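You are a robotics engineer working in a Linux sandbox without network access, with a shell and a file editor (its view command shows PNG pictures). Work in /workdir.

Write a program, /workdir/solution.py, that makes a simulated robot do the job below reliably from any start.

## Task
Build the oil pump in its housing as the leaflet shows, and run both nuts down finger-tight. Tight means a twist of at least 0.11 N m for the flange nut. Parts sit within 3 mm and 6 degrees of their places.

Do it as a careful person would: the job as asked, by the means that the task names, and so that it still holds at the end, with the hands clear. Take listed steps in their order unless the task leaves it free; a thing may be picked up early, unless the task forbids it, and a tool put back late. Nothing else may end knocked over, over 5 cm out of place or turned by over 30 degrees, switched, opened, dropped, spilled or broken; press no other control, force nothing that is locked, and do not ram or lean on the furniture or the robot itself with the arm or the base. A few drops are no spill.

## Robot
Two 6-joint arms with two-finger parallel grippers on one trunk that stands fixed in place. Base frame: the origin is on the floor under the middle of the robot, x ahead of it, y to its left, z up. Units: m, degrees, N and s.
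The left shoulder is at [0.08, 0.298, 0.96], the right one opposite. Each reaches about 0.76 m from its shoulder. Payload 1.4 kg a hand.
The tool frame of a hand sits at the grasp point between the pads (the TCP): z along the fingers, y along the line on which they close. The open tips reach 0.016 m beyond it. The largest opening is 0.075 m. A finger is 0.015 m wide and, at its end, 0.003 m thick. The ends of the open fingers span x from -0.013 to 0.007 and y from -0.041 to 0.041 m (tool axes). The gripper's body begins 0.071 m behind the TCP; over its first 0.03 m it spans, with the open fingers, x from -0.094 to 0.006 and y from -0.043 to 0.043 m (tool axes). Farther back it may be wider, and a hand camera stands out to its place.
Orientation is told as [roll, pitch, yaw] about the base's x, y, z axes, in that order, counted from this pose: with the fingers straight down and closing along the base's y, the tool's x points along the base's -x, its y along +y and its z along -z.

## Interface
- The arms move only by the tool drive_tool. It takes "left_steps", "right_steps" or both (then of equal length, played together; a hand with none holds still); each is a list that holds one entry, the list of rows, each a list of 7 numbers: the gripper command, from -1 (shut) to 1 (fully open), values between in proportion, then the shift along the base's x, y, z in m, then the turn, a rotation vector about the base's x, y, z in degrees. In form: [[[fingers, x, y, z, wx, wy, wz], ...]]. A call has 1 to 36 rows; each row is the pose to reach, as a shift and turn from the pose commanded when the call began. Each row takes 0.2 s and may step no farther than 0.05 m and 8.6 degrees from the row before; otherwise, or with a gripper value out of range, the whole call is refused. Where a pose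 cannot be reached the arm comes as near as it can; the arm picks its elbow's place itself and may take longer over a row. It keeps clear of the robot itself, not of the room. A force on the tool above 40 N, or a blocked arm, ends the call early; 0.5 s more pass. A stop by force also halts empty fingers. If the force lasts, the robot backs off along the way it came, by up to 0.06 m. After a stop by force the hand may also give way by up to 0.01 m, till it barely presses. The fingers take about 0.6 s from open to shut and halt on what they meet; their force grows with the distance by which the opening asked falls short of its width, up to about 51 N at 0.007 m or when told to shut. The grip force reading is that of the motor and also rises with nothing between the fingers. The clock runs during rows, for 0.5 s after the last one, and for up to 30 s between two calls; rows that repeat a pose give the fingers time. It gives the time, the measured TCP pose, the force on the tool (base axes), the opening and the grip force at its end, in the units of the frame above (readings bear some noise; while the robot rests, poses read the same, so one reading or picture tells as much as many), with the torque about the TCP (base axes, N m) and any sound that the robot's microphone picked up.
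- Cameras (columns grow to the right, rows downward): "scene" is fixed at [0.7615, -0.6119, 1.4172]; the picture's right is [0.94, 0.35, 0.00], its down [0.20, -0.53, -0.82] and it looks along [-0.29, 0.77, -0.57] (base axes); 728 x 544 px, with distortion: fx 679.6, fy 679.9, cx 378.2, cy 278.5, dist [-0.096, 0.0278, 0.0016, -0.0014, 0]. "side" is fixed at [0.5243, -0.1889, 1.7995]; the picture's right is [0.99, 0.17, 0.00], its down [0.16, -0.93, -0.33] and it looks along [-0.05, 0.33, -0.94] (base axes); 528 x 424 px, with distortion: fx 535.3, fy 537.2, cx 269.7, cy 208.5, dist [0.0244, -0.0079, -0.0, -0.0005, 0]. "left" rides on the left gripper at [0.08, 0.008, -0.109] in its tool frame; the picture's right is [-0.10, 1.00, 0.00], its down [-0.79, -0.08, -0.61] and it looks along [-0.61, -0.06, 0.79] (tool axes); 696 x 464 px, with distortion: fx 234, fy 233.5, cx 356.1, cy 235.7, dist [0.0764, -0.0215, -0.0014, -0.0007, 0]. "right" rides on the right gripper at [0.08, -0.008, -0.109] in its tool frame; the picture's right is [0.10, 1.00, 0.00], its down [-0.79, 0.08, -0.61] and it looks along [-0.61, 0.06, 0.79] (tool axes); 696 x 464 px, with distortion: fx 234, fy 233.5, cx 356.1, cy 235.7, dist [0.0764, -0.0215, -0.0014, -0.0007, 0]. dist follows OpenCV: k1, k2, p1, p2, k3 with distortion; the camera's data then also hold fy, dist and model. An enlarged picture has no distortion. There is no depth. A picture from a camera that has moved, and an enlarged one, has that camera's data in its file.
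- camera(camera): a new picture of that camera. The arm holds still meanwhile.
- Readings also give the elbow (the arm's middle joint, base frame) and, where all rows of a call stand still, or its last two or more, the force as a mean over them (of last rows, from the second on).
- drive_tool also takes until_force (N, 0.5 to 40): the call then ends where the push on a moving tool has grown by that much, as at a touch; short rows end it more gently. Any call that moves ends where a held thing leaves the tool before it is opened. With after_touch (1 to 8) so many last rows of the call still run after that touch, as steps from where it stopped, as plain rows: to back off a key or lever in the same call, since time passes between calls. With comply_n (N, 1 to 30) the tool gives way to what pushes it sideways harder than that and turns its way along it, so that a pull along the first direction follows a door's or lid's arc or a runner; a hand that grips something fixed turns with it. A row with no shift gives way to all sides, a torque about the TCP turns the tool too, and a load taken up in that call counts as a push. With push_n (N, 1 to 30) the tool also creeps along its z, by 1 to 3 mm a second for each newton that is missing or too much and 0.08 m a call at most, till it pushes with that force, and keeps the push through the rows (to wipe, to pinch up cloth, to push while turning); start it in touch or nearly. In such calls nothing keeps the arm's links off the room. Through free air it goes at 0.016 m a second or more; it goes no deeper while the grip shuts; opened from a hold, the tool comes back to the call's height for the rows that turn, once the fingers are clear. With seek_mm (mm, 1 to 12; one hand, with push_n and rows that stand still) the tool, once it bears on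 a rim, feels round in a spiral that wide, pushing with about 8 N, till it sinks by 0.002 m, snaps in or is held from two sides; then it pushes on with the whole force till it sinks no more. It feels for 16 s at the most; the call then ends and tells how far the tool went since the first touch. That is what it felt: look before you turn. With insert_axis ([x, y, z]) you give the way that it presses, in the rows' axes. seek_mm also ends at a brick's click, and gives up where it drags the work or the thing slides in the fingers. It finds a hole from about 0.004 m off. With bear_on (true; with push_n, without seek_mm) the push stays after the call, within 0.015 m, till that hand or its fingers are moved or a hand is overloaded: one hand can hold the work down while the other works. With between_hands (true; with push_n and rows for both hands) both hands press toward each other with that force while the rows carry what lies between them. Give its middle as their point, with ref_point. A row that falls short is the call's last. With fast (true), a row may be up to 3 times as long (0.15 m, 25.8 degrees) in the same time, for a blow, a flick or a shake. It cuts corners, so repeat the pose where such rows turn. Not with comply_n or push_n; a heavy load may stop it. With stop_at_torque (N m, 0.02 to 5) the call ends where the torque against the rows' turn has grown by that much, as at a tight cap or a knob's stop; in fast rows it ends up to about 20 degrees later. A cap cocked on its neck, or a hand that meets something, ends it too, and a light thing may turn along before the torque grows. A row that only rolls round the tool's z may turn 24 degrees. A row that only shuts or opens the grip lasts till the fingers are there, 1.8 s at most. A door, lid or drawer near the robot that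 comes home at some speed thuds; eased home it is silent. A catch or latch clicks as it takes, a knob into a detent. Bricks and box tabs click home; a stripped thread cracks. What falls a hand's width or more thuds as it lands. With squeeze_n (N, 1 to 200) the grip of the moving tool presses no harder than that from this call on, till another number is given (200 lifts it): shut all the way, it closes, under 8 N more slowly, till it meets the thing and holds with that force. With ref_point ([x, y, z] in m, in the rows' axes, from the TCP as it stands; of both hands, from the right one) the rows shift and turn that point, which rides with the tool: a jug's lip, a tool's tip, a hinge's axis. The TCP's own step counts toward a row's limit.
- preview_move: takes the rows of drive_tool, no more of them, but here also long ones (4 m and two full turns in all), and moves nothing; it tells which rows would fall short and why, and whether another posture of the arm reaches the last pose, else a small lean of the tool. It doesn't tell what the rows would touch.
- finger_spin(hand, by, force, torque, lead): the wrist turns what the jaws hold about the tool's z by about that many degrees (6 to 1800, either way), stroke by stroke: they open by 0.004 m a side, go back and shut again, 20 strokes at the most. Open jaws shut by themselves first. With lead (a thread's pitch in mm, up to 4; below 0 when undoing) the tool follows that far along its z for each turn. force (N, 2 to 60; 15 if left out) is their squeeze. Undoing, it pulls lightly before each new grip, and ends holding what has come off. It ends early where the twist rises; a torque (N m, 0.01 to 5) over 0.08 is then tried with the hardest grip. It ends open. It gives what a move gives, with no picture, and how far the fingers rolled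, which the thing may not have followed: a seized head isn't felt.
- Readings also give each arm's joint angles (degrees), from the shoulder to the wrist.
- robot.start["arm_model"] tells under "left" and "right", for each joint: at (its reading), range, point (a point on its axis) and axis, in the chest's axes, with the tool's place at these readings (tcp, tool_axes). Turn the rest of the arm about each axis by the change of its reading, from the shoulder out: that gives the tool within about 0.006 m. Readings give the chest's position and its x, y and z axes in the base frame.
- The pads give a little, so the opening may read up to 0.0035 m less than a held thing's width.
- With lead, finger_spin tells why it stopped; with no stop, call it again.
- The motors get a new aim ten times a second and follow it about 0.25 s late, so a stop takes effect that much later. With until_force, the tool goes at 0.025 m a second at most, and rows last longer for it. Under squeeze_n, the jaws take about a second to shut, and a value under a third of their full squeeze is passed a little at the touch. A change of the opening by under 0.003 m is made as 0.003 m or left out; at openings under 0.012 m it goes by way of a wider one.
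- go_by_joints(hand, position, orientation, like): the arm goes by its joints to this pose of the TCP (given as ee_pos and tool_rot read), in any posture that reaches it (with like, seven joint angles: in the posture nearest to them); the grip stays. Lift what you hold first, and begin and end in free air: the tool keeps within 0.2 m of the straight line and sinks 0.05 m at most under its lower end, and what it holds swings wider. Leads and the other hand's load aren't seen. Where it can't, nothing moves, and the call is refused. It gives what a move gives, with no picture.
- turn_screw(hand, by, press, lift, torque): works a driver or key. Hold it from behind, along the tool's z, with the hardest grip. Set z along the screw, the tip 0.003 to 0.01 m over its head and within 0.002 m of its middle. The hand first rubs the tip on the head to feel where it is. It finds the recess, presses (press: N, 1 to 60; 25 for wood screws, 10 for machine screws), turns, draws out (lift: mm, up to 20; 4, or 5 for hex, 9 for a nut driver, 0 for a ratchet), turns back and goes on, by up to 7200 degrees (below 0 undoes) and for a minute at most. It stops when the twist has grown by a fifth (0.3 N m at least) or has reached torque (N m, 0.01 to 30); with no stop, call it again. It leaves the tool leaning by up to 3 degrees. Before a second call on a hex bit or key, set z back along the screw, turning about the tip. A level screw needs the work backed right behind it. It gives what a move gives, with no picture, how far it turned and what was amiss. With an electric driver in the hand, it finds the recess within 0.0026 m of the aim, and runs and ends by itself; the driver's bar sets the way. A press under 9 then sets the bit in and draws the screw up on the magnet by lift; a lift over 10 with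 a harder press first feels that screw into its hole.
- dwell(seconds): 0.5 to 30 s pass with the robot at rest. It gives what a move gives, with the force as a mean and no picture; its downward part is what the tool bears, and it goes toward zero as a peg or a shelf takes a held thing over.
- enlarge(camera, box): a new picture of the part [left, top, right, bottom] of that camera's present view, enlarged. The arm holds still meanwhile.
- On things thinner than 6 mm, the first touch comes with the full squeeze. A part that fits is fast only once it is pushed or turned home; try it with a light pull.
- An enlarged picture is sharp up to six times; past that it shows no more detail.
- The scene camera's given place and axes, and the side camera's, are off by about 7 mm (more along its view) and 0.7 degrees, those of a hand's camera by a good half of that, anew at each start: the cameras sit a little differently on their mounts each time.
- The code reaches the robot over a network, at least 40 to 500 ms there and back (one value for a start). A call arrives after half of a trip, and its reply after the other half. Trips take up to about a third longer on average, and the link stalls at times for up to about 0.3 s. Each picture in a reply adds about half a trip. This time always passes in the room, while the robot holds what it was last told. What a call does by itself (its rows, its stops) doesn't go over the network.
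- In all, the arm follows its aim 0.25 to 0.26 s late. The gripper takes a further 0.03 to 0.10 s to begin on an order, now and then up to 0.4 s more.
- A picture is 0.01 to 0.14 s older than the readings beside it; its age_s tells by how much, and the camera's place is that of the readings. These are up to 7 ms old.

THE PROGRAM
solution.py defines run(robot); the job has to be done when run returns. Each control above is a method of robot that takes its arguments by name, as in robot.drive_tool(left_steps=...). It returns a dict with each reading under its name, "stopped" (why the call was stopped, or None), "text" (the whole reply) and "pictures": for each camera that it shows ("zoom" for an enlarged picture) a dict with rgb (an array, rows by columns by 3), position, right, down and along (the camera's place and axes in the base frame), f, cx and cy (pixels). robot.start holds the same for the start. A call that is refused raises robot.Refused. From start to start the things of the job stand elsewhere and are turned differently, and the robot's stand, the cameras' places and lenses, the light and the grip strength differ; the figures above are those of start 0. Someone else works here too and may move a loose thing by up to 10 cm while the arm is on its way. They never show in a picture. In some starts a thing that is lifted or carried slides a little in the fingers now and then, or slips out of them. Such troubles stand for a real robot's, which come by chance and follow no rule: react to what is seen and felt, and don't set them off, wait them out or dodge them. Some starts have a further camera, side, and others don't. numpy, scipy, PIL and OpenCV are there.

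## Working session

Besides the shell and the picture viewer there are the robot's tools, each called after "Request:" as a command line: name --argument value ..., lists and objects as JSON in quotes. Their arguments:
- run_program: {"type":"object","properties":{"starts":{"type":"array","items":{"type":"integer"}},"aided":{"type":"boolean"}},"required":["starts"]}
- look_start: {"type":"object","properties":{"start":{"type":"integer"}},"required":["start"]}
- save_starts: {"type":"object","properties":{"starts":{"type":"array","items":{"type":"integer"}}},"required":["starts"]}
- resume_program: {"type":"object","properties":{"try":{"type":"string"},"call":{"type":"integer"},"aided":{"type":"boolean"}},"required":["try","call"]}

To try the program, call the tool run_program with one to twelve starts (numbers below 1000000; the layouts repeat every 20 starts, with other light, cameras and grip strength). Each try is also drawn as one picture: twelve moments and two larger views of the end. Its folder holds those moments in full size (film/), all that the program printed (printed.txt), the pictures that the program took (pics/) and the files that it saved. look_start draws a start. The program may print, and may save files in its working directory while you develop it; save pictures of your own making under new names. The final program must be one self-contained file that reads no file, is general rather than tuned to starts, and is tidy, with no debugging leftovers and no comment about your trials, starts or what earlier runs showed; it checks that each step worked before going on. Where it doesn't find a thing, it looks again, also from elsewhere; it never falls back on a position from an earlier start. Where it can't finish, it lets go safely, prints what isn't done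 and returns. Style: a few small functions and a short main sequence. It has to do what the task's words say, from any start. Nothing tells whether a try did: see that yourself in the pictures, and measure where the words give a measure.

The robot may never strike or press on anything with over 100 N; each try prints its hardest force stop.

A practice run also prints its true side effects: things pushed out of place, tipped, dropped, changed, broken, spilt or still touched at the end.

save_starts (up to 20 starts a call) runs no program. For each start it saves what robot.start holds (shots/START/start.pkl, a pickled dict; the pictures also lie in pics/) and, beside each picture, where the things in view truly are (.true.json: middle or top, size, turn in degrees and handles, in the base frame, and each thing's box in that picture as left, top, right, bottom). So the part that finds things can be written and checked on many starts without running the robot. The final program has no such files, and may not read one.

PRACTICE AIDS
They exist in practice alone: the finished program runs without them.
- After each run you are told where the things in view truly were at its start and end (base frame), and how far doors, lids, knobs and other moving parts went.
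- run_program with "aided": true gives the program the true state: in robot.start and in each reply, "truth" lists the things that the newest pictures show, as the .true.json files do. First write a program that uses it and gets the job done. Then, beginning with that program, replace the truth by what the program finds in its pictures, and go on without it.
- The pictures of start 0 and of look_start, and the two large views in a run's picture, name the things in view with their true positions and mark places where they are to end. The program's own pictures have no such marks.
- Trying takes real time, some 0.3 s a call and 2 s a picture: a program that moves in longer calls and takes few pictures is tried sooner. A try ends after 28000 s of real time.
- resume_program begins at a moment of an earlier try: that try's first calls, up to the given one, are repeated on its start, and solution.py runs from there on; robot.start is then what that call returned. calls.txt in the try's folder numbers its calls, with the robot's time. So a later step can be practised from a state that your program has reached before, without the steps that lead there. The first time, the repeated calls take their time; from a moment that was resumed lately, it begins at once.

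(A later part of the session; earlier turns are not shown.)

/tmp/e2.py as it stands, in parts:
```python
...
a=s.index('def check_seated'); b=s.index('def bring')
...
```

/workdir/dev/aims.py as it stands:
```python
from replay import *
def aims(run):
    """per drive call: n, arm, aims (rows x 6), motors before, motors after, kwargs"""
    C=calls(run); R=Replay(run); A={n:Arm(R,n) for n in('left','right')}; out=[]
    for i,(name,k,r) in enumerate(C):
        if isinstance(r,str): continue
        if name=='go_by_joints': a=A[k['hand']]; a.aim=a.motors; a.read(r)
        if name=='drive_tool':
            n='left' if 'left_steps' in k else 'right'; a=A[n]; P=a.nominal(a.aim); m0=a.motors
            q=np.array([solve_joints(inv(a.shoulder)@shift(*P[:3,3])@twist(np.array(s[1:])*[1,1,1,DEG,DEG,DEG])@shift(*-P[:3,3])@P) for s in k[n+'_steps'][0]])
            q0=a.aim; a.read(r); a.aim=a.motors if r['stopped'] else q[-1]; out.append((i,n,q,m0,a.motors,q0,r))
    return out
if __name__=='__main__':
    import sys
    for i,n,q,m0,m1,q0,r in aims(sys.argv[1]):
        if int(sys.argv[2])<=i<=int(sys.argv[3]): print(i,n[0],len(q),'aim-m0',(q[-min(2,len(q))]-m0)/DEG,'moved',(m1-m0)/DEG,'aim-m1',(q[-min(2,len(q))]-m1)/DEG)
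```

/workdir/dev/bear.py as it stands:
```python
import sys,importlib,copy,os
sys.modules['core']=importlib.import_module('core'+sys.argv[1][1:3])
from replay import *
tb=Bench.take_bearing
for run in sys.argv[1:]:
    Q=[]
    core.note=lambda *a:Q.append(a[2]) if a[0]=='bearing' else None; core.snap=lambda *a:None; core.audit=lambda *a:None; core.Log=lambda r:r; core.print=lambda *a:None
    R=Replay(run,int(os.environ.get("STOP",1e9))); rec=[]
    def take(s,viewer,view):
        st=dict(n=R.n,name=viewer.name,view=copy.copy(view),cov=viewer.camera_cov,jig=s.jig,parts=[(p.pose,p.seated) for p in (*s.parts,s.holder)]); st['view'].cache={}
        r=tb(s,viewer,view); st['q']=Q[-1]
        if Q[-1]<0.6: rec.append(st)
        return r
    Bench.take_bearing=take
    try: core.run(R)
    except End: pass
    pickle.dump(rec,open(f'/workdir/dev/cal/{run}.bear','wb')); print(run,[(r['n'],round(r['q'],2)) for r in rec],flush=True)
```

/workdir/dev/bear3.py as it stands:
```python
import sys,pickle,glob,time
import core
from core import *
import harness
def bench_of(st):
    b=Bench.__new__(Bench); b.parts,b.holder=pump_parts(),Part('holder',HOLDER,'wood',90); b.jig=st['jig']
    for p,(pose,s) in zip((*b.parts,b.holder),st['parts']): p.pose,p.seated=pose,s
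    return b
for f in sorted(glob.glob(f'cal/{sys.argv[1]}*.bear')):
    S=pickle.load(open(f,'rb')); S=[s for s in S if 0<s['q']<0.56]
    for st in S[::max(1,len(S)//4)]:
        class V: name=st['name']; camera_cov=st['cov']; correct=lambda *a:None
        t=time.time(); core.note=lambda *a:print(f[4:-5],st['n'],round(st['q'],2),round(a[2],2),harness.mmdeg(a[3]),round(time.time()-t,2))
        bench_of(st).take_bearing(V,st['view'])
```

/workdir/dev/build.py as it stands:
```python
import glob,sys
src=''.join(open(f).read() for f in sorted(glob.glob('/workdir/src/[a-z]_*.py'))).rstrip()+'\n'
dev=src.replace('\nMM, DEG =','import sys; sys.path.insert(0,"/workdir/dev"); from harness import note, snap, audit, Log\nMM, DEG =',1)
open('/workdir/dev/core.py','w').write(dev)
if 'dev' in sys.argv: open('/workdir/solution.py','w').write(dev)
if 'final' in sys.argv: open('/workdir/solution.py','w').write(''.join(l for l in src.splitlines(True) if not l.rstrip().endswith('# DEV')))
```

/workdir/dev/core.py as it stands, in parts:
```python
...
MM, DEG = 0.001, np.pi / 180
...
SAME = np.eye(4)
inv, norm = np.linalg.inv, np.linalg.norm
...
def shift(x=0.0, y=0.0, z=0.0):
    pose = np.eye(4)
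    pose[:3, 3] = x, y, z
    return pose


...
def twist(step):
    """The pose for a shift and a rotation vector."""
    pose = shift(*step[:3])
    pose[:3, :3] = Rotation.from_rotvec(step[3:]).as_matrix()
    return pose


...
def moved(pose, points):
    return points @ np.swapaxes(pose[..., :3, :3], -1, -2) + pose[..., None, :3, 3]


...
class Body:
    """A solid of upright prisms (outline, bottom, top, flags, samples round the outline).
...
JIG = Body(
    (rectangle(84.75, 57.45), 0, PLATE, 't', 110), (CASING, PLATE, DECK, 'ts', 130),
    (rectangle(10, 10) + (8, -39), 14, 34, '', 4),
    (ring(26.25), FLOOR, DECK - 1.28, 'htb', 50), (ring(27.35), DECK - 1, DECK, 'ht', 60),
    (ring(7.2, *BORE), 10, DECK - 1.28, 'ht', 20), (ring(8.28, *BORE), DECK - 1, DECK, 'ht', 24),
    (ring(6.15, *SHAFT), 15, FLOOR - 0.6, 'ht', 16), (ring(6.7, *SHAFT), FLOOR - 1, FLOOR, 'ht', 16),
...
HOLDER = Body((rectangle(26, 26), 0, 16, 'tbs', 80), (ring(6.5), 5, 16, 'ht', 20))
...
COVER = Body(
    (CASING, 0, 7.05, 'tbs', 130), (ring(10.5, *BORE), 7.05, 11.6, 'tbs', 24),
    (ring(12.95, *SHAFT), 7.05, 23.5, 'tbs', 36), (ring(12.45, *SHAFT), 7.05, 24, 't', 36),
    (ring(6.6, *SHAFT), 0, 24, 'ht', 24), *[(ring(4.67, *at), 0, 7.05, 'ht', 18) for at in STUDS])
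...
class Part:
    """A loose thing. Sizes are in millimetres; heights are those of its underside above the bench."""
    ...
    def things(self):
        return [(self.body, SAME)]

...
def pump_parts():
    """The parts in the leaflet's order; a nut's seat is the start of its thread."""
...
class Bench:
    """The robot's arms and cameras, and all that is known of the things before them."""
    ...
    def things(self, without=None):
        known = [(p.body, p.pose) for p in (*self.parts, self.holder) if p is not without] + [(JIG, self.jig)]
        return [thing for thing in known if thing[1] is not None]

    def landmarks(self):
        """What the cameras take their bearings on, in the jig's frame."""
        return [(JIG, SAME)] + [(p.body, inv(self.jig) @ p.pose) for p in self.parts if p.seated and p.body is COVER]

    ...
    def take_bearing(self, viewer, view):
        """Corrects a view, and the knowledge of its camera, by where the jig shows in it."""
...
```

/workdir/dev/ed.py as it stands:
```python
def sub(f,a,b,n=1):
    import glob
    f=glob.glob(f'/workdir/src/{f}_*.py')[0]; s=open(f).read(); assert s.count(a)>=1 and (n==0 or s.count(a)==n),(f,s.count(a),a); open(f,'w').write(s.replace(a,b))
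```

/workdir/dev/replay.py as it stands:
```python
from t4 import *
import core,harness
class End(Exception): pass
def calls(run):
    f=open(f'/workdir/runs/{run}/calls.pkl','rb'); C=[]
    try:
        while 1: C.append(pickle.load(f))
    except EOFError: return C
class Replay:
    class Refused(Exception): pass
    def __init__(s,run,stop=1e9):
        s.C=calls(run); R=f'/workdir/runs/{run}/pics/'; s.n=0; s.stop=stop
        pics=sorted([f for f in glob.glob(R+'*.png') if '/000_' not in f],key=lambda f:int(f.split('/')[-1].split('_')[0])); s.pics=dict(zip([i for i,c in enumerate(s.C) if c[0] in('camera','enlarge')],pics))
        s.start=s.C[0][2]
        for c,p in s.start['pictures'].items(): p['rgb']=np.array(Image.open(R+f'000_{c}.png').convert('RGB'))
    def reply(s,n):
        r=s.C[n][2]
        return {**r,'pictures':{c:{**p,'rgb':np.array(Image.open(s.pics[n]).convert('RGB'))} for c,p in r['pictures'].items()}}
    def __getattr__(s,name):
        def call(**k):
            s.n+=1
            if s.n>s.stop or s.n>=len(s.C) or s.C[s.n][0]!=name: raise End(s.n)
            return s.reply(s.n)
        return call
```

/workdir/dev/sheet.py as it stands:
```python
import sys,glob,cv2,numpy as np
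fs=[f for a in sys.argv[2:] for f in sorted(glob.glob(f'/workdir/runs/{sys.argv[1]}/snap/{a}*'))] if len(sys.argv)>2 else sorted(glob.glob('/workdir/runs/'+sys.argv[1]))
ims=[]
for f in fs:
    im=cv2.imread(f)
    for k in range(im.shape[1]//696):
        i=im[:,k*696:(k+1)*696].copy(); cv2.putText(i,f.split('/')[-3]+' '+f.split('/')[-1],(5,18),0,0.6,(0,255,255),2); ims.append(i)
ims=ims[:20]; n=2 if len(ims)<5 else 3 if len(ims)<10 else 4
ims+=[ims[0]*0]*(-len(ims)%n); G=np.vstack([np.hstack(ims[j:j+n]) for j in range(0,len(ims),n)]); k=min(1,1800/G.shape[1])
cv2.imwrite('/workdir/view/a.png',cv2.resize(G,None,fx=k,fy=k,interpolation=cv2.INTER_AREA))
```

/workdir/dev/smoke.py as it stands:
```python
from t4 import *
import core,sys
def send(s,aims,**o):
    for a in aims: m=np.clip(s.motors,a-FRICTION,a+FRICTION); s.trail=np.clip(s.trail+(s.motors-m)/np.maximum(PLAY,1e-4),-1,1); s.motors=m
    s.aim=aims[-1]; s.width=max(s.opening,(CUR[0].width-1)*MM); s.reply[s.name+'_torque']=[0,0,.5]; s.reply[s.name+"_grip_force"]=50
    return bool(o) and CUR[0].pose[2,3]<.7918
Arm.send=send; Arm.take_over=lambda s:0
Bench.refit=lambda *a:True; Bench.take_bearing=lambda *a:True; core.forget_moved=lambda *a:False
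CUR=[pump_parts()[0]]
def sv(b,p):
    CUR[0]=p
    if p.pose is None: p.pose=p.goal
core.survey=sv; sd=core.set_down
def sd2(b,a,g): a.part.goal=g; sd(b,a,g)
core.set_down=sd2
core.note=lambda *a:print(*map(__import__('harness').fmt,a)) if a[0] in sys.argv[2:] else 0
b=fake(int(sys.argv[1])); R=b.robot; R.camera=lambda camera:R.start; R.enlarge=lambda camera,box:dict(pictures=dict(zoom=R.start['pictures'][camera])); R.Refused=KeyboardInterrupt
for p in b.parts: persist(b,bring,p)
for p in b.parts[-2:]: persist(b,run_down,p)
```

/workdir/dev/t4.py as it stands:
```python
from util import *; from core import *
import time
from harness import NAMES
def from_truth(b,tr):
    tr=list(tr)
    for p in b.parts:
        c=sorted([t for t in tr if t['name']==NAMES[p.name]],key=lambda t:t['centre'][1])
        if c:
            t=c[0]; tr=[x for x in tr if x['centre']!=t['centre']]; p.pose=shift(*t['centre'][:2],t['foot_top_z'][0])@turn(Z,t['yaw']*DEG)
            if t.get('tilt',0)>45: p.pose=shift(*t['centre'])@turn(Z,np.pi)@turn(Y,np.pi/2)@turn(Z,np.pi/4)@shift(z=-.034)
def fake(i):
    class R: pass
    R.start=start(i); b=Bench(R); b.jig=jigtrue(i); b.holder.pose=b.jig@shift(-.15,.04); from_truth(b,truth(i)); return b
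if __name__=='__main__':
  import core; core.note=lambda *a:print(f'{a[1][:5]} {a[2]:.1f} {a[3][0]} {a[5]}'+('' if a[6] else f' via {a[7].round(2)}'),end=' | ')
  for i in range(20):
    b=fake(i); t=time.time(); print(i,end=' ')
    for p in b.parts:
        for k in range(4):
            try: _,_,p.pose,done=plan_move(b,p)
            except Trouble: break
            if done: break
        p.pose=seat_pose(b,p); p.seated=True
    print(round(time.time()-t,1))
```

View /workdir/view/a.png

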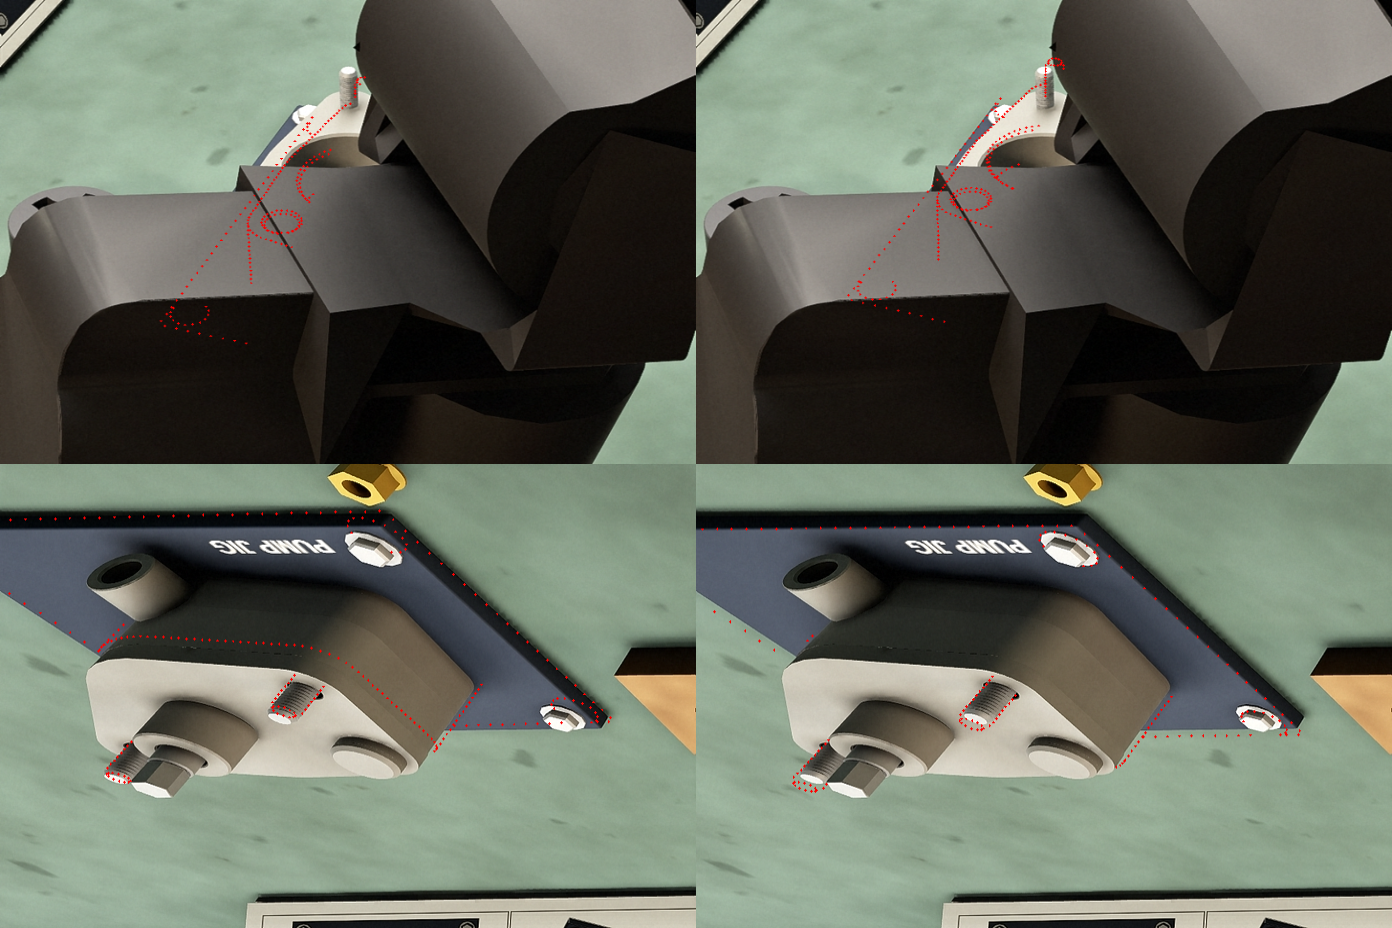

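```bash
cd /workdir/dev; cp core.py coreA.py; cat > /tmp/e5.py <<'EOF'
from ed import sub
sub('a','''def placed(pose, things):''','''class Screen:
    """A body that only blocks the view."""

    def __init__(self, body):
        self.hides = body.hides

    def edges(self, eye):
        return np.zeros((2, 0, 3))


def placed(pose, things):''')
sub('e','''        """What the cameras take their bearings on, in the jig's frame."""
        return [(JIG, SAME)] + [(p.body, inv(self.jig) @ p.pose) for p in self.parts if p.seated and p.body is COVER]
''','''        """What the cameras take their bearings on, and what may hide it, in the jig's frame."""
        firm = [JIG] + [part.body for part in self.parts if part.seated and part.body is COVER]
        return placed(inv(self.jig), [(body if body in firm else Screen(body), pose) for body, pose in self.things()])
''')
sub('e',"""        blockers = [thing for thing in self.things() if thing[0] not in dict(self.landmarks())]
""","")
sub('e',"self.jig, cov, blockers, min(","self.jig, cov, (), min(")
sub('e',"rough.pose, cov, blockers, (12","rough.pose, cov, (), (12")
sub('e',"placed(fit.pose, self.landmarks()), blockers)  # DEV","placed(fit.pose, self.landmarks()))  # DEV")
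EOF
PYTHONPATH=.:$PYTHONPATH python /tmp/e5.py && python build.py dev
export OMP_NUM_THREADS=1 OPENBLAS_NUM_THREADS=1; sed 's/if Q\[-1\]<0.6: rec/if len(Q)%5==0: rec/; s/\.bear/.some/; s/; print(run.*//' bear.py > bearS.py; python bearS.py 017_start33 017_start47 & python bearS.py 017_start36 018_start112; wait
cat > bear5.py <<'EOF'
import sys,pickle,glob,time,importlib
core=importlib.import_module(sys.argv[1]); globals().update(vars(core))
if len(sys.argv)>2:
    P=list(JIG.prisms); P[0]=(*P[0][:3],'tb',110)
    if sys.argv[2]=='2': P[1]=(*P[1][:3],'tbs',130)
    core.JIG=Body(*P)
def bench_of(st):
    b=Bench.__new__(Bench); b.parts,b.holder=pump_parts(),Part('holder',HOLDER,'wood',90); b.jig=st['jig']
    for p,(pose,s) in zip((*b.parts,b.holder),st['parts']): p.pose,p.seated=pose,s
    return b
rng=np.random.default_rng(0); R=[]
for f in sorted(glob.glob('cal/*.some')):
    for st in pickle.load(open(f,'rb')):
        if st['q']<0.5: continue
        class V: name=st['name']; camera_cov=st['cov']; correct=lambda *a:None
        v=st['view']; P=v.pose; H=v.hands; b=bench_of(st); O=[]; J=shift(*b.jig[:3,3])
        for k in range(4):
            D=J@twist(rng.normal(size=6)*np.r_[[2.5*MM]*3,[0.4*DEG]*3]*(k>0))@inv(J); v.pose=D@P; v.hands=placed(D,H); Q=[]; core.note=lambda *a:Q.append(a[2])
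            b.take_bearing(V,v); O.append((Q[0],moved(inv(v.pose)@b.jig,np.array([[0.047,0.017,0.055],[-0.047,-0.017,0.055]]))))
        q,ref=max(O,key=lambda o:o[0]); R+=[(q,a,norm(p-ref,axis=1).max()*1e3) for a,p in O]
R=np.array(R); ok=R[:,1]>=0.5
print(sys.argv[1:],len(R),'best q pct',np.percentile(R[:,0],[0,5,25,50]).round(2),'rejected',(~ok).sum(),'accepted but off >0.7/1.5mm',(ok&(R[:,2]>0.7)).sum(),(ok&(R[:,2]>1.5)).sum(),R[ok&(R[:,2]>1.5)].round(2).tolist())
EOF
(python bear5.py coreA; python bear5.py core 1) & (python bear5.py core; python bear5.py core 2); wait; python bear3.py 018
```

```text
['core'] 344 best q pct [0.6  0.64 0.73 0.83] rejected 1 accepted but off >0.7/1.5mm 25 15 [[0.89, 0.87, 1.64], [0.6, 0.57, 6.77], [0.73, 0.73, 1.51], [0.71, 0.7, 1.72], [0.92, 0.88, 3.51], [0.92, 0.89, 3.45], [0.67, 0.65, 1.53], [0.81, 0.81, 2.29], [0.81, 0.8, 2.19], [0.91, 0.9, 3.35], [0.91, 0.91, 1.63], [0.91, 0.9, 1.57], [0.73, 0.64, 2.05], [0.73, 0.66, 1.95], [0.73, 0.66, 1.94]]
['coreA'] 344 best q pct [0.6  0.64 0.72 0.84] rejected 1 accepted but off >0.7/1.5mm 26 15 [[0.9, 0.9, 1.67], [0.88, 0.87, 2.29], [0.62, 0.56, 6.76], [0.7, 0.7, 1.57], [0.7, 0.68, 1.65], [0.91, 0.89, 3.56], [0.91, 0.84, 3.45], [0.81, 0.81, 2.29], [0.81, 0.8, 2.19], [0.9, 0.88, 3.9], [0.9, 0.87, 1.95], [0.91, 0.89, 1.61], [0.73, 0.63, 2.04], [0.72, 0.66, 1.94], [0.72, 0.62, 1.93]]
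['core', '1'] 344 best q pct [0.61 0.64 0.73 0.83] rejected 2 accepted but off >0.7/1.5mm 28 13 [[0.82, 0.8, 1.69], [0.92, 0.91, 1.68], [0.74, 0.73, 1.58], [0.92, 0.88, 3.51], [0.92, 0.89, 3.45], [0.7, 0.7, 1.67], [0.7, 0.7, 1.6], [0.91, 0.91, 2.46], [0.91, 0.9, 1.57], [0.62, 0.61, 1.64], [0.73, 0.64, 2.05], [0.73, 0.66, 1.95], [0.73, 0.66, 1.94]]
['core', '2'] 344 best q pct [0.59 0.62 0.71 0.79] rejected 0 accepted but off >0.7/1.5mm 23 9 [[0.89, 0.88, 1.59], [0.72, 0.72, 1.65], [0.9, 0.84, 2.14], [0.68, 0.67, 1.68], [0.92, 0.91, 2.48], [0.92, 0.92, 1.73], [0.92, 0.91, 3.71], [0.59, 0.54, 2.1], [0.59, 0.58, 2.54]]
018_start118 37 0.26 0.26 [ 8.19 -9.76  2.65  0.71 -1.55 -0.16] 0.19
018_start118 347 0.55 0.42 [ 2.96 -3.07  2.95  0.53 -0.42 -0.52] 0.3
```

```bash
cd /workdir/dev; python build.py dev && cp core.py core19.py && python smoke.py 12 strokes TROUBLE 2>&1 | tail -5
```

```text
strokes 7.035 0 180 336 24
strokes 7.035 0 180 336 24
strokes 7.035 0 180 336 24
strokes 7.035 0 180 336 24
strokes 7.035 0 180 336 24
```

Request:
run_program --starts '[32,100,112,111,115,119]'

```text
start 32: the program ran to its end; ended at 1986 s after 1011 calls; force stops 0; side effects: none; picture: runs/019_start32/film.png
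truly, at the start (base frame, m): outer rotor middle [0.395, 0.156, 0.75], turned -50.0 degrees; inner rotor middle [0.288, 0.146, 0.774], turned 50.0 degrees; relief plunger middle [0.52, 0.31, 0.75], turned -32.0 degrees; relief spring middle [0.633, 0.197, 0.751], turned -94.0 degrees; pump cover middle [0.616, 0.005, 0.752], turned -84.0 degrees; flange nut middle [0.372, 0.085, 0.745], turned 59.0 degrees; flange nut middle [0.435, -0.007, 0.745], turned -46.0 degrees; panel cover middle [0.49, -0.37, 0.768], turned -90.0 degrees; pump relay middle [0.63, -0.396, 0.764], turned -90.0 degrees; horn relay middle [0.63, -0.448, 0.764], turned -90.0 degrees; fan relay middle [0.63, -0.344, 0.764], turned -90.0 degrees; fan relay middle [0.63, -0.292, 0.764], turned -90.0 degrees
truly, at the end (base frame, m): inner rotor middle [0.52, 0.067, 0.79], turned 90.0 degrees; pump cover middle [0.52, 0.07, 0.796], turned -91.0 degrees; flange nut middle [0.503, 0.117, 0.796], turned -17.0 degrees; flange nut middle [0.537, 0.023, 0.796], turned -77.0 degrees; panel cover middle [0.49, -0.37, 0.768], turned -90.0 degrees; horn relay middle [0.63, -0.448, 0.764], turned -90.0 degrees; pump relay middle [0.63, -0.396, 0.764], turned -90.0 degrees; fan relay middle [0.63, -0.344, 0.764], turned -90.0 degrees
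Setback: something has been moved
Setback: the grip missed the first nut
Setback: the grip missed the first nut
Setback: the right arm is held up
Setback: the right arm is held up
Setback: the right arm is held up
The pump is built and both nuts are tight.

start 100: the program ran to its end; ended at 1297 s after 667 calls; force stops 0; side effects: none; picture: runs/019_start100/film.png
truly, at the start (base frame, m): outer rotor middle [0.551, 0.341, 0.75], turned 132.0 degrees; inner rotor middle [0.457, 0.005, 0.774], turned -114.0 degrees; relief plunger middle [0.368, 0.198, 0.75], turned 29.0 degrees; relief spring middle [0.385, 0.444, 0.751], turned -139.0 degrees; pump cover middle [0.679, 0.012, 0.752], turned 45.0 degrees; flange nut middle [0.62, 0.153, 0.745], turned -19.0 degrees; flange nut middle [0.529, 0.1, 0.745], turned -14.0 degrees
truly, at the end (base frame, m): inner rotor middle [0.533, 0.203, 0.79], turned -46.0 degrees; pump cover middle [0.529, 0.205, 0.796], turned -45.0 degrees; flange nut middle [0.485, 0.226, 0.796], turned -4.0 degrees; flange nut middle [0.576, 0.184, 0.796], turned -53.0 degrees
The pump is built and both nuts are tight.

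start 112: the program ran to its end; ended at 1736 s after 838 calls; force stops 0; side effects: none; picture: runs/019_start112/film.png
truly, at the start (base frame, m): outer rotor middle [0.395, 0.156, 0.75], turned -50.0 degrees; inner rotor middle [0.288, 0.146, 0.774], turned 50.0 degrees; relief plunger middle [0.52, 0.31, 0.75], turned -32.0 degrees; relief spring middle [0.633, 0.197, 0.751], turned -94.0 degrees; pump cover middle [0.616, 0.005, 0.752], turned -84.0 degrees; flange nut middle [0.372, 0.085, 0.745], turned 59.0 degrees; flange nut middle [0.435, -0.007, 0.745], turned -46.0 degrees; panel cover middle [0.49, -0.37, 0.768], turned -90.0 degrees; pump relay middle [0.63, -0.396, 0.764], turned -90.0 degrees; horn relay middle [0.63, -0.448, 0.764], turned -90.0 degrees; fan relay middle [0.63, -0.344, 0.764], turned -90.0 degrees; fan relay middle [0.63, -0.292, 0.764], turned -90.0 degrees
truly, at the end (base frame, m): inner rotor middle [0.52, 0.066, 0.79], turned 88.0 degrees; pump cover middle [0.519, 0.069, 0.796], turned -90.0 degrees; flange nut middle [0.503, 0.117, 0.796], turned 53.0 degrees; flange nut middle [0.537, 0.023, 0.796], turned -73.0 degrees; panel cover middle [0.49, -0.37, 0.768], turned -90.0 degrees; horn relay middle [0.63, -0.448, 0.764], turned -90.0 degrees; pump relay middle [0.63, -0.396, 0.764], turned -90.0 degrees; fan relay middle [0.63, -0.344, 0.764], turned -90.0 degrees
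The pump is built and both nuts are tight.

start 111: the program ran to its end; ended at 1576 s after 755 calls; force stops 0; side effects: none; picture: runs/019_start111/film.png
truly, at the start (base frame, m): outer rotor middle [0.387, 0.219, 0.75], turned -143.0 degrees; inner rotor middle [0.536, 0.272, 0.774], turned 134.0 degrees; relief plunger middle [0.483, 0.341, 0.75], turned -141.0 degrees; relief spring middle [0.403, -0.076, 0.751], turned 120.0 degrees; pump cover middle [0.625, 0.007, 0.752], turned -88.0 degrees; flange nut middle [0.303, -0.189, 0.745], turned -73.0 degrees; flange nut middle [0.504, 0.157, 0.745], turned -178.0 degrees; panel cover middle [0.49, -0.42, 0.768], turned -90.0 degrees; fan relay middle [0.63, -0.394, 0.764], turned -90.0 degrees; pump relay middle [0.63, -0.446, 0.764], turned -90.0 degrees; fan relay middle [0.63, -0.342, 0.764], turned -90.0 degrees; horn relay middle [0.63, -0.498, 0.764], turned -90.0 degrees
truly, at the end (base frame, m): inner rotor middle [0.52, 0.016, 0.79], turned 88.0 degrees; pump cover middle [0.519, 0.02, 0.796], turned -90.0 degrees; flange nut middle [0.537, -0.027, 0.796], turned -27.0 degrees; flange nut middle [0.503, 0.067, 0.796], turned 157.0 degrees; panel cover middle [0.49, -0.42, 0.768], turned -90.0 degrees; horn relay middle [0.63, -0.498, 0.764], turned -90.0 degrees; pump relay middle [0.63, -0.446, 0.764], turned -90.0 degrees; fan relay middle [0.63, -0.394, 0.764], turned -90.0 degrees; fan relay middle [0.63, -0.342, 0.764], turned -90.0 degrees
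Setback: something has been moved
The pump is built and both nuts are tight.

start 115: the program ran to its end; ended at 1644 s after 843 calls; force stops 0; side effects: none; picture: runs/019_start115/film.png
truly, at the start (base frame, m): outer rotor middle [0.479, 0.214, 0.75], turned 144.0 degrees; inner rotor middle [0.467, -0.198, 0.774], turned 2.0 degrees; relief plunger middle [0.446, -0.15, 0.75], turned 145.0 degrees; relief spring middle [0.441, 0.063, 0.751], turned -171.0 degrees; pump cover middle [0.635, -0.137, 0.752], turned 155.0 degrees; flange nut middle [0.609, -0.263, 0.745], turned -156.0 degrees; flange nut middle [0.423, -0.099, 0.745], turned 116.0 degrees; panel cover middle [0.49, -0.47, 0.768], turned -90.0 degrees; pump relay middle [0.63, -0.496, 0.764], turned -90.0 degrees; fan relay middle [0.63, -0.444, 0.764], turned -90.0 degrees; horn relay middle [0.63, -0.548, 0.764], turned -90.0 degrees; fan relay middle [0.63, -0.392, 0.764], turned -90.0 degrees
truly, at the end (base frame, m): inner rotor middle [0.52, -0.034, 0.79], turned -1.0 degrees; pump cover middle [0.52, -0.031, 0.796], turned -90.0 degrees; flange nut middle [0.503, 0.017, 0.796], turned -118.0 degrees; flange nut middle [0.537, -0.077, 0.796], turned 109.0 degrees; panel cover middle [0.49, -0.47, 0.768], turned -90.0 degrees; pump relay middle [0.63, -0.496, 0.764], turned -90.0 degrees; fan relay middle [0.63, -0.444, 0.764], turned -90.0 degrees; horn relay middle [0.63, -0.548, 0.764], turned -90.0 degrees; fan relay middle [0.63, -0.392, 0.764], turned -90.0 degrees
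Setback: the right arm is held up
The pump is built and both nuts are tight.

start 119: the program ran to its end; ended at 1661 s after 709 calls; force stops 0; side effects: none; picture: runs/019_start119/film.png
truly, at the start (base frame, m): outer rotor middle [0.517, -0.06, 0.75], turned -69.0 degrees; inner rotor middle [0.44, 0.229, 0.774], turned -163.0 degrees; relief plunger middle [0.639, 0.235, 0.75], turned -161.0 degrees; relief spring middle [0.506, 0.259, 0.751], turned 17.0 degrees; pump cover middle [0.417, -0.171, 0.752], turned 0.0 degrees; flange nut middle [0.437, 0.076, 0.745], turned 40.0 degrees; flange nut middle [0.465, 0.169, 0.745], turned -9.0 degrees; panel cover middle [0.49, -0.37, 0.768], turned -90.0 degrees; fan relay middle [0.63, -0.292, 0.764], turned -90.0 degrees
truly, at the end (base frame, m): inner rotor middle [0.52, 0.066, 0.79], turned 179.0 degrees; pump cover middle [0.519, 0.07, 0.796], turned -90.0 degrees; flange nut middle [0.503, 0.117, 0.796], turned 53.0 degrees; flange nut middle [0.537, 0.023, 0.796], turned 10.0 degrees; panel cover middle [0.49, -0.37, 0.768], turned -90.0 degrees; horn relay middle [0.63, -0.448, 0.764], turned -90.0 degrees; pump relay middle [0.63, -0.396, 0.764], turned -90.0 degrees; fan relay middle [0.63, -0.344, 0.764], turned -90.0 degrees; fan relay middle [0.63, -0.292, 0.764], turned -90.0 degrees
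The pump is built and both nuts are tight.
```

```bash
cd /workdir/dev; cat > nutstat <<'EOF'
#!/bin/bash
for r in /workdir/runs/$1*/log.txt; do awk -v r=$(echo $r | cut -d/ -f4) '/ strokes /{p=p" "$5"/"$6"/"$7"/"$8} / stroke /{h=$4; a=$5; e=$6; w=$7; n++; if($7>0.013)k++} /tighten [0-9]/{t=$4} /DONE tighten/{printf "%s%s h%.2f %d->%d x%d n%d/%d | ", (f++?"":r),p,h,a,e,t,k,n; n=0;k=0;p=""} END{if(f)print ""}' $r; done
EOF
chmod +x nutstat; ./nutstat 019; grep -n "TROUBLE" ../runs/019_start32/log.txt ../runs/019_start115/log.txt | cut -c1-140
```

```text
019_start100 0/120/336/30 h51.94 120->104 x12 n0/19 |  0/180/306/24 h51.27 128->124 x6 n0/14 | 
019_start111 1/120/66/36 h51.69 88->83 x6 n0/20 |  0/180/336/24 h51.77 182->179 x4 n0/14 | 
019_start112 1/120/66/54 h51.62 122->96 x16 n0/19 |  0/180/342/18 h51.56 132->130 x4 n0/14 | 
019_start115 1/120/60/30 h51.51 120->107 x10 n0/19 |  0/120/0/36 h51.50 124->119 x6 n0/20 | 
019_start119 0/120/0/30 h51.53 71->69 x4 n0/20 |  0/180/342/24 h51.44 131->129 x4 n0/14 | 
019_start32 1/120/66/54 1/120/66/51 1/120/66/51 1/120/66/51 0/60/30/30 h50.97 16->12 x6 n0/27 |  0/180/342/18 h51.00 183->181 x4 n0/14 | 
../runs/019_start32/log.txt:662:[503 852] TROUBLE something has been moved
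../runs/019_start32/log.txt:770:[603 1053] TROUBLE the grip missed the first nut
../runs/019_start32/log.txt:800:[631 1103] TROUBLE the grip missed the first nut
../runs/019_start32/log.txt:802:[634 1109] TROUBLE the right arm is held up
../runs/019_start32/log.txt:871:[707 1270] TROUBLE the right arm is held up
../runs/019_start32/log.txt:923:[761 1382] TROUBLE the right arm is held up
../runs/019_start115/log.txt:437:[323 541] TROUBLE the right arm is held up
```

```bash
cd /workdir/dev; ./lg 019_start115 316 332 "vote|spots|AT "| cut -c1-200; python aims.py 019_start115 320 326; ./lg 019_start32 580 634 "vote|spots|AT |lag 0"; python aims.py 019_start32 590 603
```

```text
[317 529] lag 1.147
[317 529] travel right 0.91 [-1.07  3.12  7.86  1.3  -0.37  0.59]
[319 535] lag 0.3239
[319 535] travel left 0.84 [ 1.88 -0.08 -0.45 -0.17 -0.27 -0.04]
[321 535] bearing left 0.9203 [ 0.29 -0.82  0.08 -0.14 -0.2  -0.04]
[321 535] bearing right 0.8576 [ 0.14 -0.45  1.75 -0.16  0.19 -0.  ]
[321 535] refit cover [0.93 0.89] [  0.44  -0.04  -0.01   0.88  -0.23 -10.56]
[322 540] lag 11.5184
[323 541] TROUBLE the right arm is held up
[324 546] lag 0.6919
[324 546] travel left 0.84 [ 0.63 -1.38 -1.51 -0.78  0.48 -0.16]
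[328 559] lag 1.3533
[328 559] travel right 0.895 [ 7.89 -0.69 11.85  0.64 -2.17 -0.65]
[329 559] refit cover [0.89] [ 0.32  0.02  0.    0.19 -0.18  0.11]
[330 561] lag 0.8137
[331 562] lag 0.3756
[332 564] lag 0.3545
322 r 13 aim-m0 [  0.78  14.02 -23.11  20.59  -0.02  14.85] moved [  0.36   9.31 -12.61  10.69   0.49  14.7 ] aim-m1 [  0.42   4.7  -10.51   9.9   -0.51   0.14]
323 r 1 aim-m0 [-0.1  -0.    0.   -0.03 -0.06 -0.03] moved [-0.19 -0.34  0.67 -0.53 -0.09  0.01] aim-m1 [ 0.09  0.34 -0.67  0.5   0.04 -0.04]
324 l 21 aim-m0 [ 54.74 -33.52  43.42 -12.9   19.94  29.75] moved [ 54.3  -32.41  43.01 -12.37  19.41  29.  ] aim-m1 [ 0.44 -1.11  0.4  -0.53  0.54  0.75]
325 l 3 aim-m0 [ 0.16 -0.18 -0.15 -0.36  0.18  0.24] moved [0. 0. 0. 0. 0. 0.] aim-m1 [ 0.16 -0.18 -0.15 -0.36  0.18  0.24]
[583 1020] stroke 58.2535 116.7376 0.8422 0.0119
[585 1026] lag 2.2111
[586 1026] bearing right 0.7124 [-2.23  0.9   0.04 -0.14  0.06  0.2 ]
[586 1026] refit first nut [0.82] [-0.05 -0.03  0.01  0.15  0.02  1.12]
[587 1029] lag 2.9707
[588 1030] lag 2.939
[589 1032] lag 3.134
[590 1033] lag 3.4803
[591 1035] lag 3.1015
[592 1036] lag 3.1141
[593 1038] lag 2.5266
[594 1039] lag 3.1057
[595 1041] lag 3.1327
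[596 1042] lag 3.2132
[597 1044] lag 3.1661
[598 1045] lag 1.9768
[599 1047] lag 2.7126
[600 1048] lag 3.1115
[601 1050] lag 2.6972
[602 1051] lag 2.7479
[603 1053] TROUBLE the grip missed the first nut
[605 1058] lag 1.2409
[606 1064] lag 1.0786
[606 1064] travel right 0.84 [ 8.03 -3.21  2.58 -0.23 -1.54  0.22]
[611 1065] bearing left 0.6703 [ 2.88 -3.57 -2.71  0.05 -0.13  0.1 ]
[611 1065] bearing right 0.72 [-0.35  3.7  -1.17 -0.06 -0.16  0.11]
[611 1065] strokes 11.1158 1 120 66 51
[613 1076] travel right 0.84 [ 3.34  1.87 12.94  0.87 -1.3   0.4 ]
[614 1076] bearing right 0.7506 [-4.11  1.28  0.06 -0.2   0.08  0.34]
[614 1076] refit first nut [0.97] [-0.02  0.01 -0.09  0.06  0.03  0.21]
[616 1081] lag 1.0932
[617 1082] lag 1.0069
[618 1082] bearing right 0.6905 [-1.56 -1.2   2.43 -0.02 -0.32 -0.03]
[618 1082] refit first nut [0.83] [ 0.02  0.13 -0.21 -0.38 -0.14  3.43]
[620 1086] lag 3.1278
[621 1088] lag 1.8196
[622 1089] lag 2.7184
[623 1091] lag 1.8925
[624 1092] lag 1.9369
[625 1094] lag 1.0932
[626 1095] lag 2.3894
[627 1097] lag 1.5427
[628 1099] lag 1.3092
[629 1100] lag 1.6852
[631 1103] TROUBLE the grip missed the first nut
[633 1108] lag 4.5721
[634 1109] TROUBLE the right arm is held up
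590 r 4 aim-m0 [ 0.56  2.62  0.07  4.38 -1.9  -0.82] moved [ 0.07 -0.03  0.38 -0.6   0.1  -0.2 ] aim-m1 [ 0.48  2.65 -0.32  4.99 -2.   -0.62]
591 r 4 aim-m0 [ 0.18  2.73  0.07  4.8  -1.88 -0.11] moved [ 0.01 -0.01 -0.01 -0.    0.    0.  ] aim-m1 [ 0.17  2.73  0.07  4.81 -1.88 -0.11]
592 r 4 aim-m0 [ 0.18  2.88  0.07  4.94 -1.92 -0.11] moved [-0.03  0.    0.02  0.02 -0.    0.1 ] aim-m1 [ 0.21  2.88  0.05  4.92 -1.92 -0.21]
593 r 4 aim-m0 [ 0.52  2.99  0.07  4.95 -2.18 -0.19] moved [ 0.09  0.32 -0.78  0.71 -0.11  0.2 ] aim-m1 [ 0.43  2.67  0.85  4.23 -2.07 -0.39]
594 r 4 aim-m0 [ 0.18  0.4   1.87  4.38 -2.1  -0.94] moved [-0.02 -0.26  0.58 -0.54 -0.02 -0.19] aim-m1 [ 0.19  0.67  1.29  4.93 -2.08 -0.75]
595 r 4 aim-m0 [ 0.17  3.    0.08  4.95 -1.93 -0.13] moved [ 0.02  0.   -0.   -0.    0.    0.  ] aim-m1 [ 0.15  3.    0.08  4.96 -1.93 -0.13]
596 r 4 aim-m0 [ 0.18  3.13  0.08  4.96 -2.1  -0.77] moved [-0.02  0.    0.02 -0.07 -0.   -0.21] aim-m1 [ 0.2   3.13  0.05  5.04 -2.1  -0.56]
597 r 4 aim-m0 [ 0.16  3.22  0.08  4.99 -1.88  0.59] moved [ 0.01  0.   -0.02  0.07 -0.    0.11] aim-m1 [ 0.15  3.22  0.1   4.91 -1.88  0.48]
598 r 4 aim-m0 [ 0.16  3.22  0.08  4.94 -1.93  0.53] moved [ 0.03  0.63 -1.39  1.26  0.03  0.29] aim-m1 [ 0.13  2.59  1.46  3.68 -1.96  0.25]
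599 r 4 aim-m0 [ 0.18  0.43  1.85  4.42 -2.19 -0.19] moved [ 0.03 -0.08  0.08 -0.03 -0.1   0.01] aim-m1 [ 0.14  0.52  1.77  4.45 -2.08 -0.2 ]
600 r 4 aim-m0 [ 0.18  0.43  2.1   4.36 -2.2  -0.74] moved [-0.03 -0.28  0.63 -0.57 -0.   -0.01] aim-m1 [ 0.2   0.71  1.47  4.93 -2.2  -0.74]
601 r 4 aim-m0 [ 0.16  3.07  0.18  4.91 -1.96 -0.2 ] moved [ 0.    0.29 -0.6   0.5   0.   -0.  ] aim-m1 [ 0.16  2.78  0.78  4.4  -1.96 -0.2 ]
602 r 4 aim-m0 [ 0.16  0.44  2.11  4.38 -2.02 -0.2 ] moved [-0.02 -0.1   0.21 -0.19 -0.   -0.  ] aim-m1 [ 0.18  0.54  1.9   4.57 -2.02 -0.2 ]
603 r 3 aim-m0 [ 0.28  0.44  0.28  0.9  -0.82 -0.4 ] moved [ 0.08 -0.04  0.17  1.19  0.7  -0.4 ] aim-m1 [ 0.2   0.48  0.1  -0.29 -1.52 -0.  ]
```

```bash
cd /workdir/dev; python sheet.py 019_start32 0586 0618 0614; cat > /tmp/f.py <<'EOF'
from replay import *
C=calls('019_start32')
for n in list(range(583,604,2))+[614,616,617,620,625,629,630,631,633]:
    r=C[n][2]; print(n,C[n][0],r['right_joint angles'],r['right_wrist_force'],r['right_torque'],r['right_gripper_width'])
EOF
PYTHONPATH=.:$PYTHONPATH python /tmp/f.py; grep " AT " ../runs/019_start32/log.txt | tail -1
```

```text
583 drive_tool [44.5, 62.9, 0.0, 56.1, 36.5, 138.6, 51.9] [3.2, 2.5, -0.1] [-0.23, 0.1, 0.05] 0.0119
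585 drive_tool [22.1, 69.8, 0.0, 40.6, 50.5, 36.4, -69.2] [10.1, 3.5, 1.2] [-0.07, 0.08, -0.06] 0.0277
587 drive_tool [22.2, 69.8, 0.0, 40.6, 50.7, 36.4, -70.4] [1.9, 1.0, 0.7] [-0.06, -0.07, -0.01] 0.0277
589 drive_tool [22.2, 69.7, 0.0, 40.9, 50.4, 36.4, -70.1] [1.8, 1.3, 0.1] [0.03, -0.01, 0.02] 0.0277
591 drive_tool [22.3, 69.7, 0.0, 41.3, 49.8, 36.3, -69.9] [0.2, 0.5, 0.9] [-0.04, 0.01, -0.11] 0.0277
593 drive_tool [22.4, 70.0, 0.0, 40.5, 50.5, 36.4, -70.2] [5.0, 1.0, 1.5] [0.02, -0.01, -0.01] 0.0277
595 drive_tool [22.4, 69.7, 0.0, 41.1, 50.0, 36.4, -70.0] [-2.7, 0.1, 1.4] [-0.02, 0.0, -0.05] 0.0277
597 drive_tool [22.4, 69.7, 0.0, 41.1, 50.0, 36.4, -69.9] [-2.4, 0.3, 2.4] [-0.03, -0.07, -0.05] 0.0277
599 drive_tool [22.4, 70.3, 0.0, 39.8, 51.2, 36.5, -70.2] [-1.4, 0.2, 1.6] [-0.05, 0.08, -0.12] 0.0277
601 drive_tool [22.4, 70.3, 0.0, 39.8, 51.1, 36.5, -70.2] [8.5, 2.0, 1.5] [0.04, 0.03, -0.05] 0.0277
603 drive_tool [22.5, 70.2, 0.0, 40.2, 52.1, 35.8, -69.8] [4.8, 0.6, 1.7] [-0.04, -0.03, 0.03] 0.0007
[892 1637]   AT holder [-149.9, 39.7, 8.0] 90.0 0.1Traceback (most recent call last):
  File "/tmp/f.py", line 4, in <module>
    r=C[n][2]; print(n,C[n][0],r['right_joint angles'],r['right_wrist_force'],r['right_torque'],r['right_gripper_width'])
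                               ~^^^^^^^^^^^^^^^^^^^^^^
KeyError: 'right_joint angles'
```

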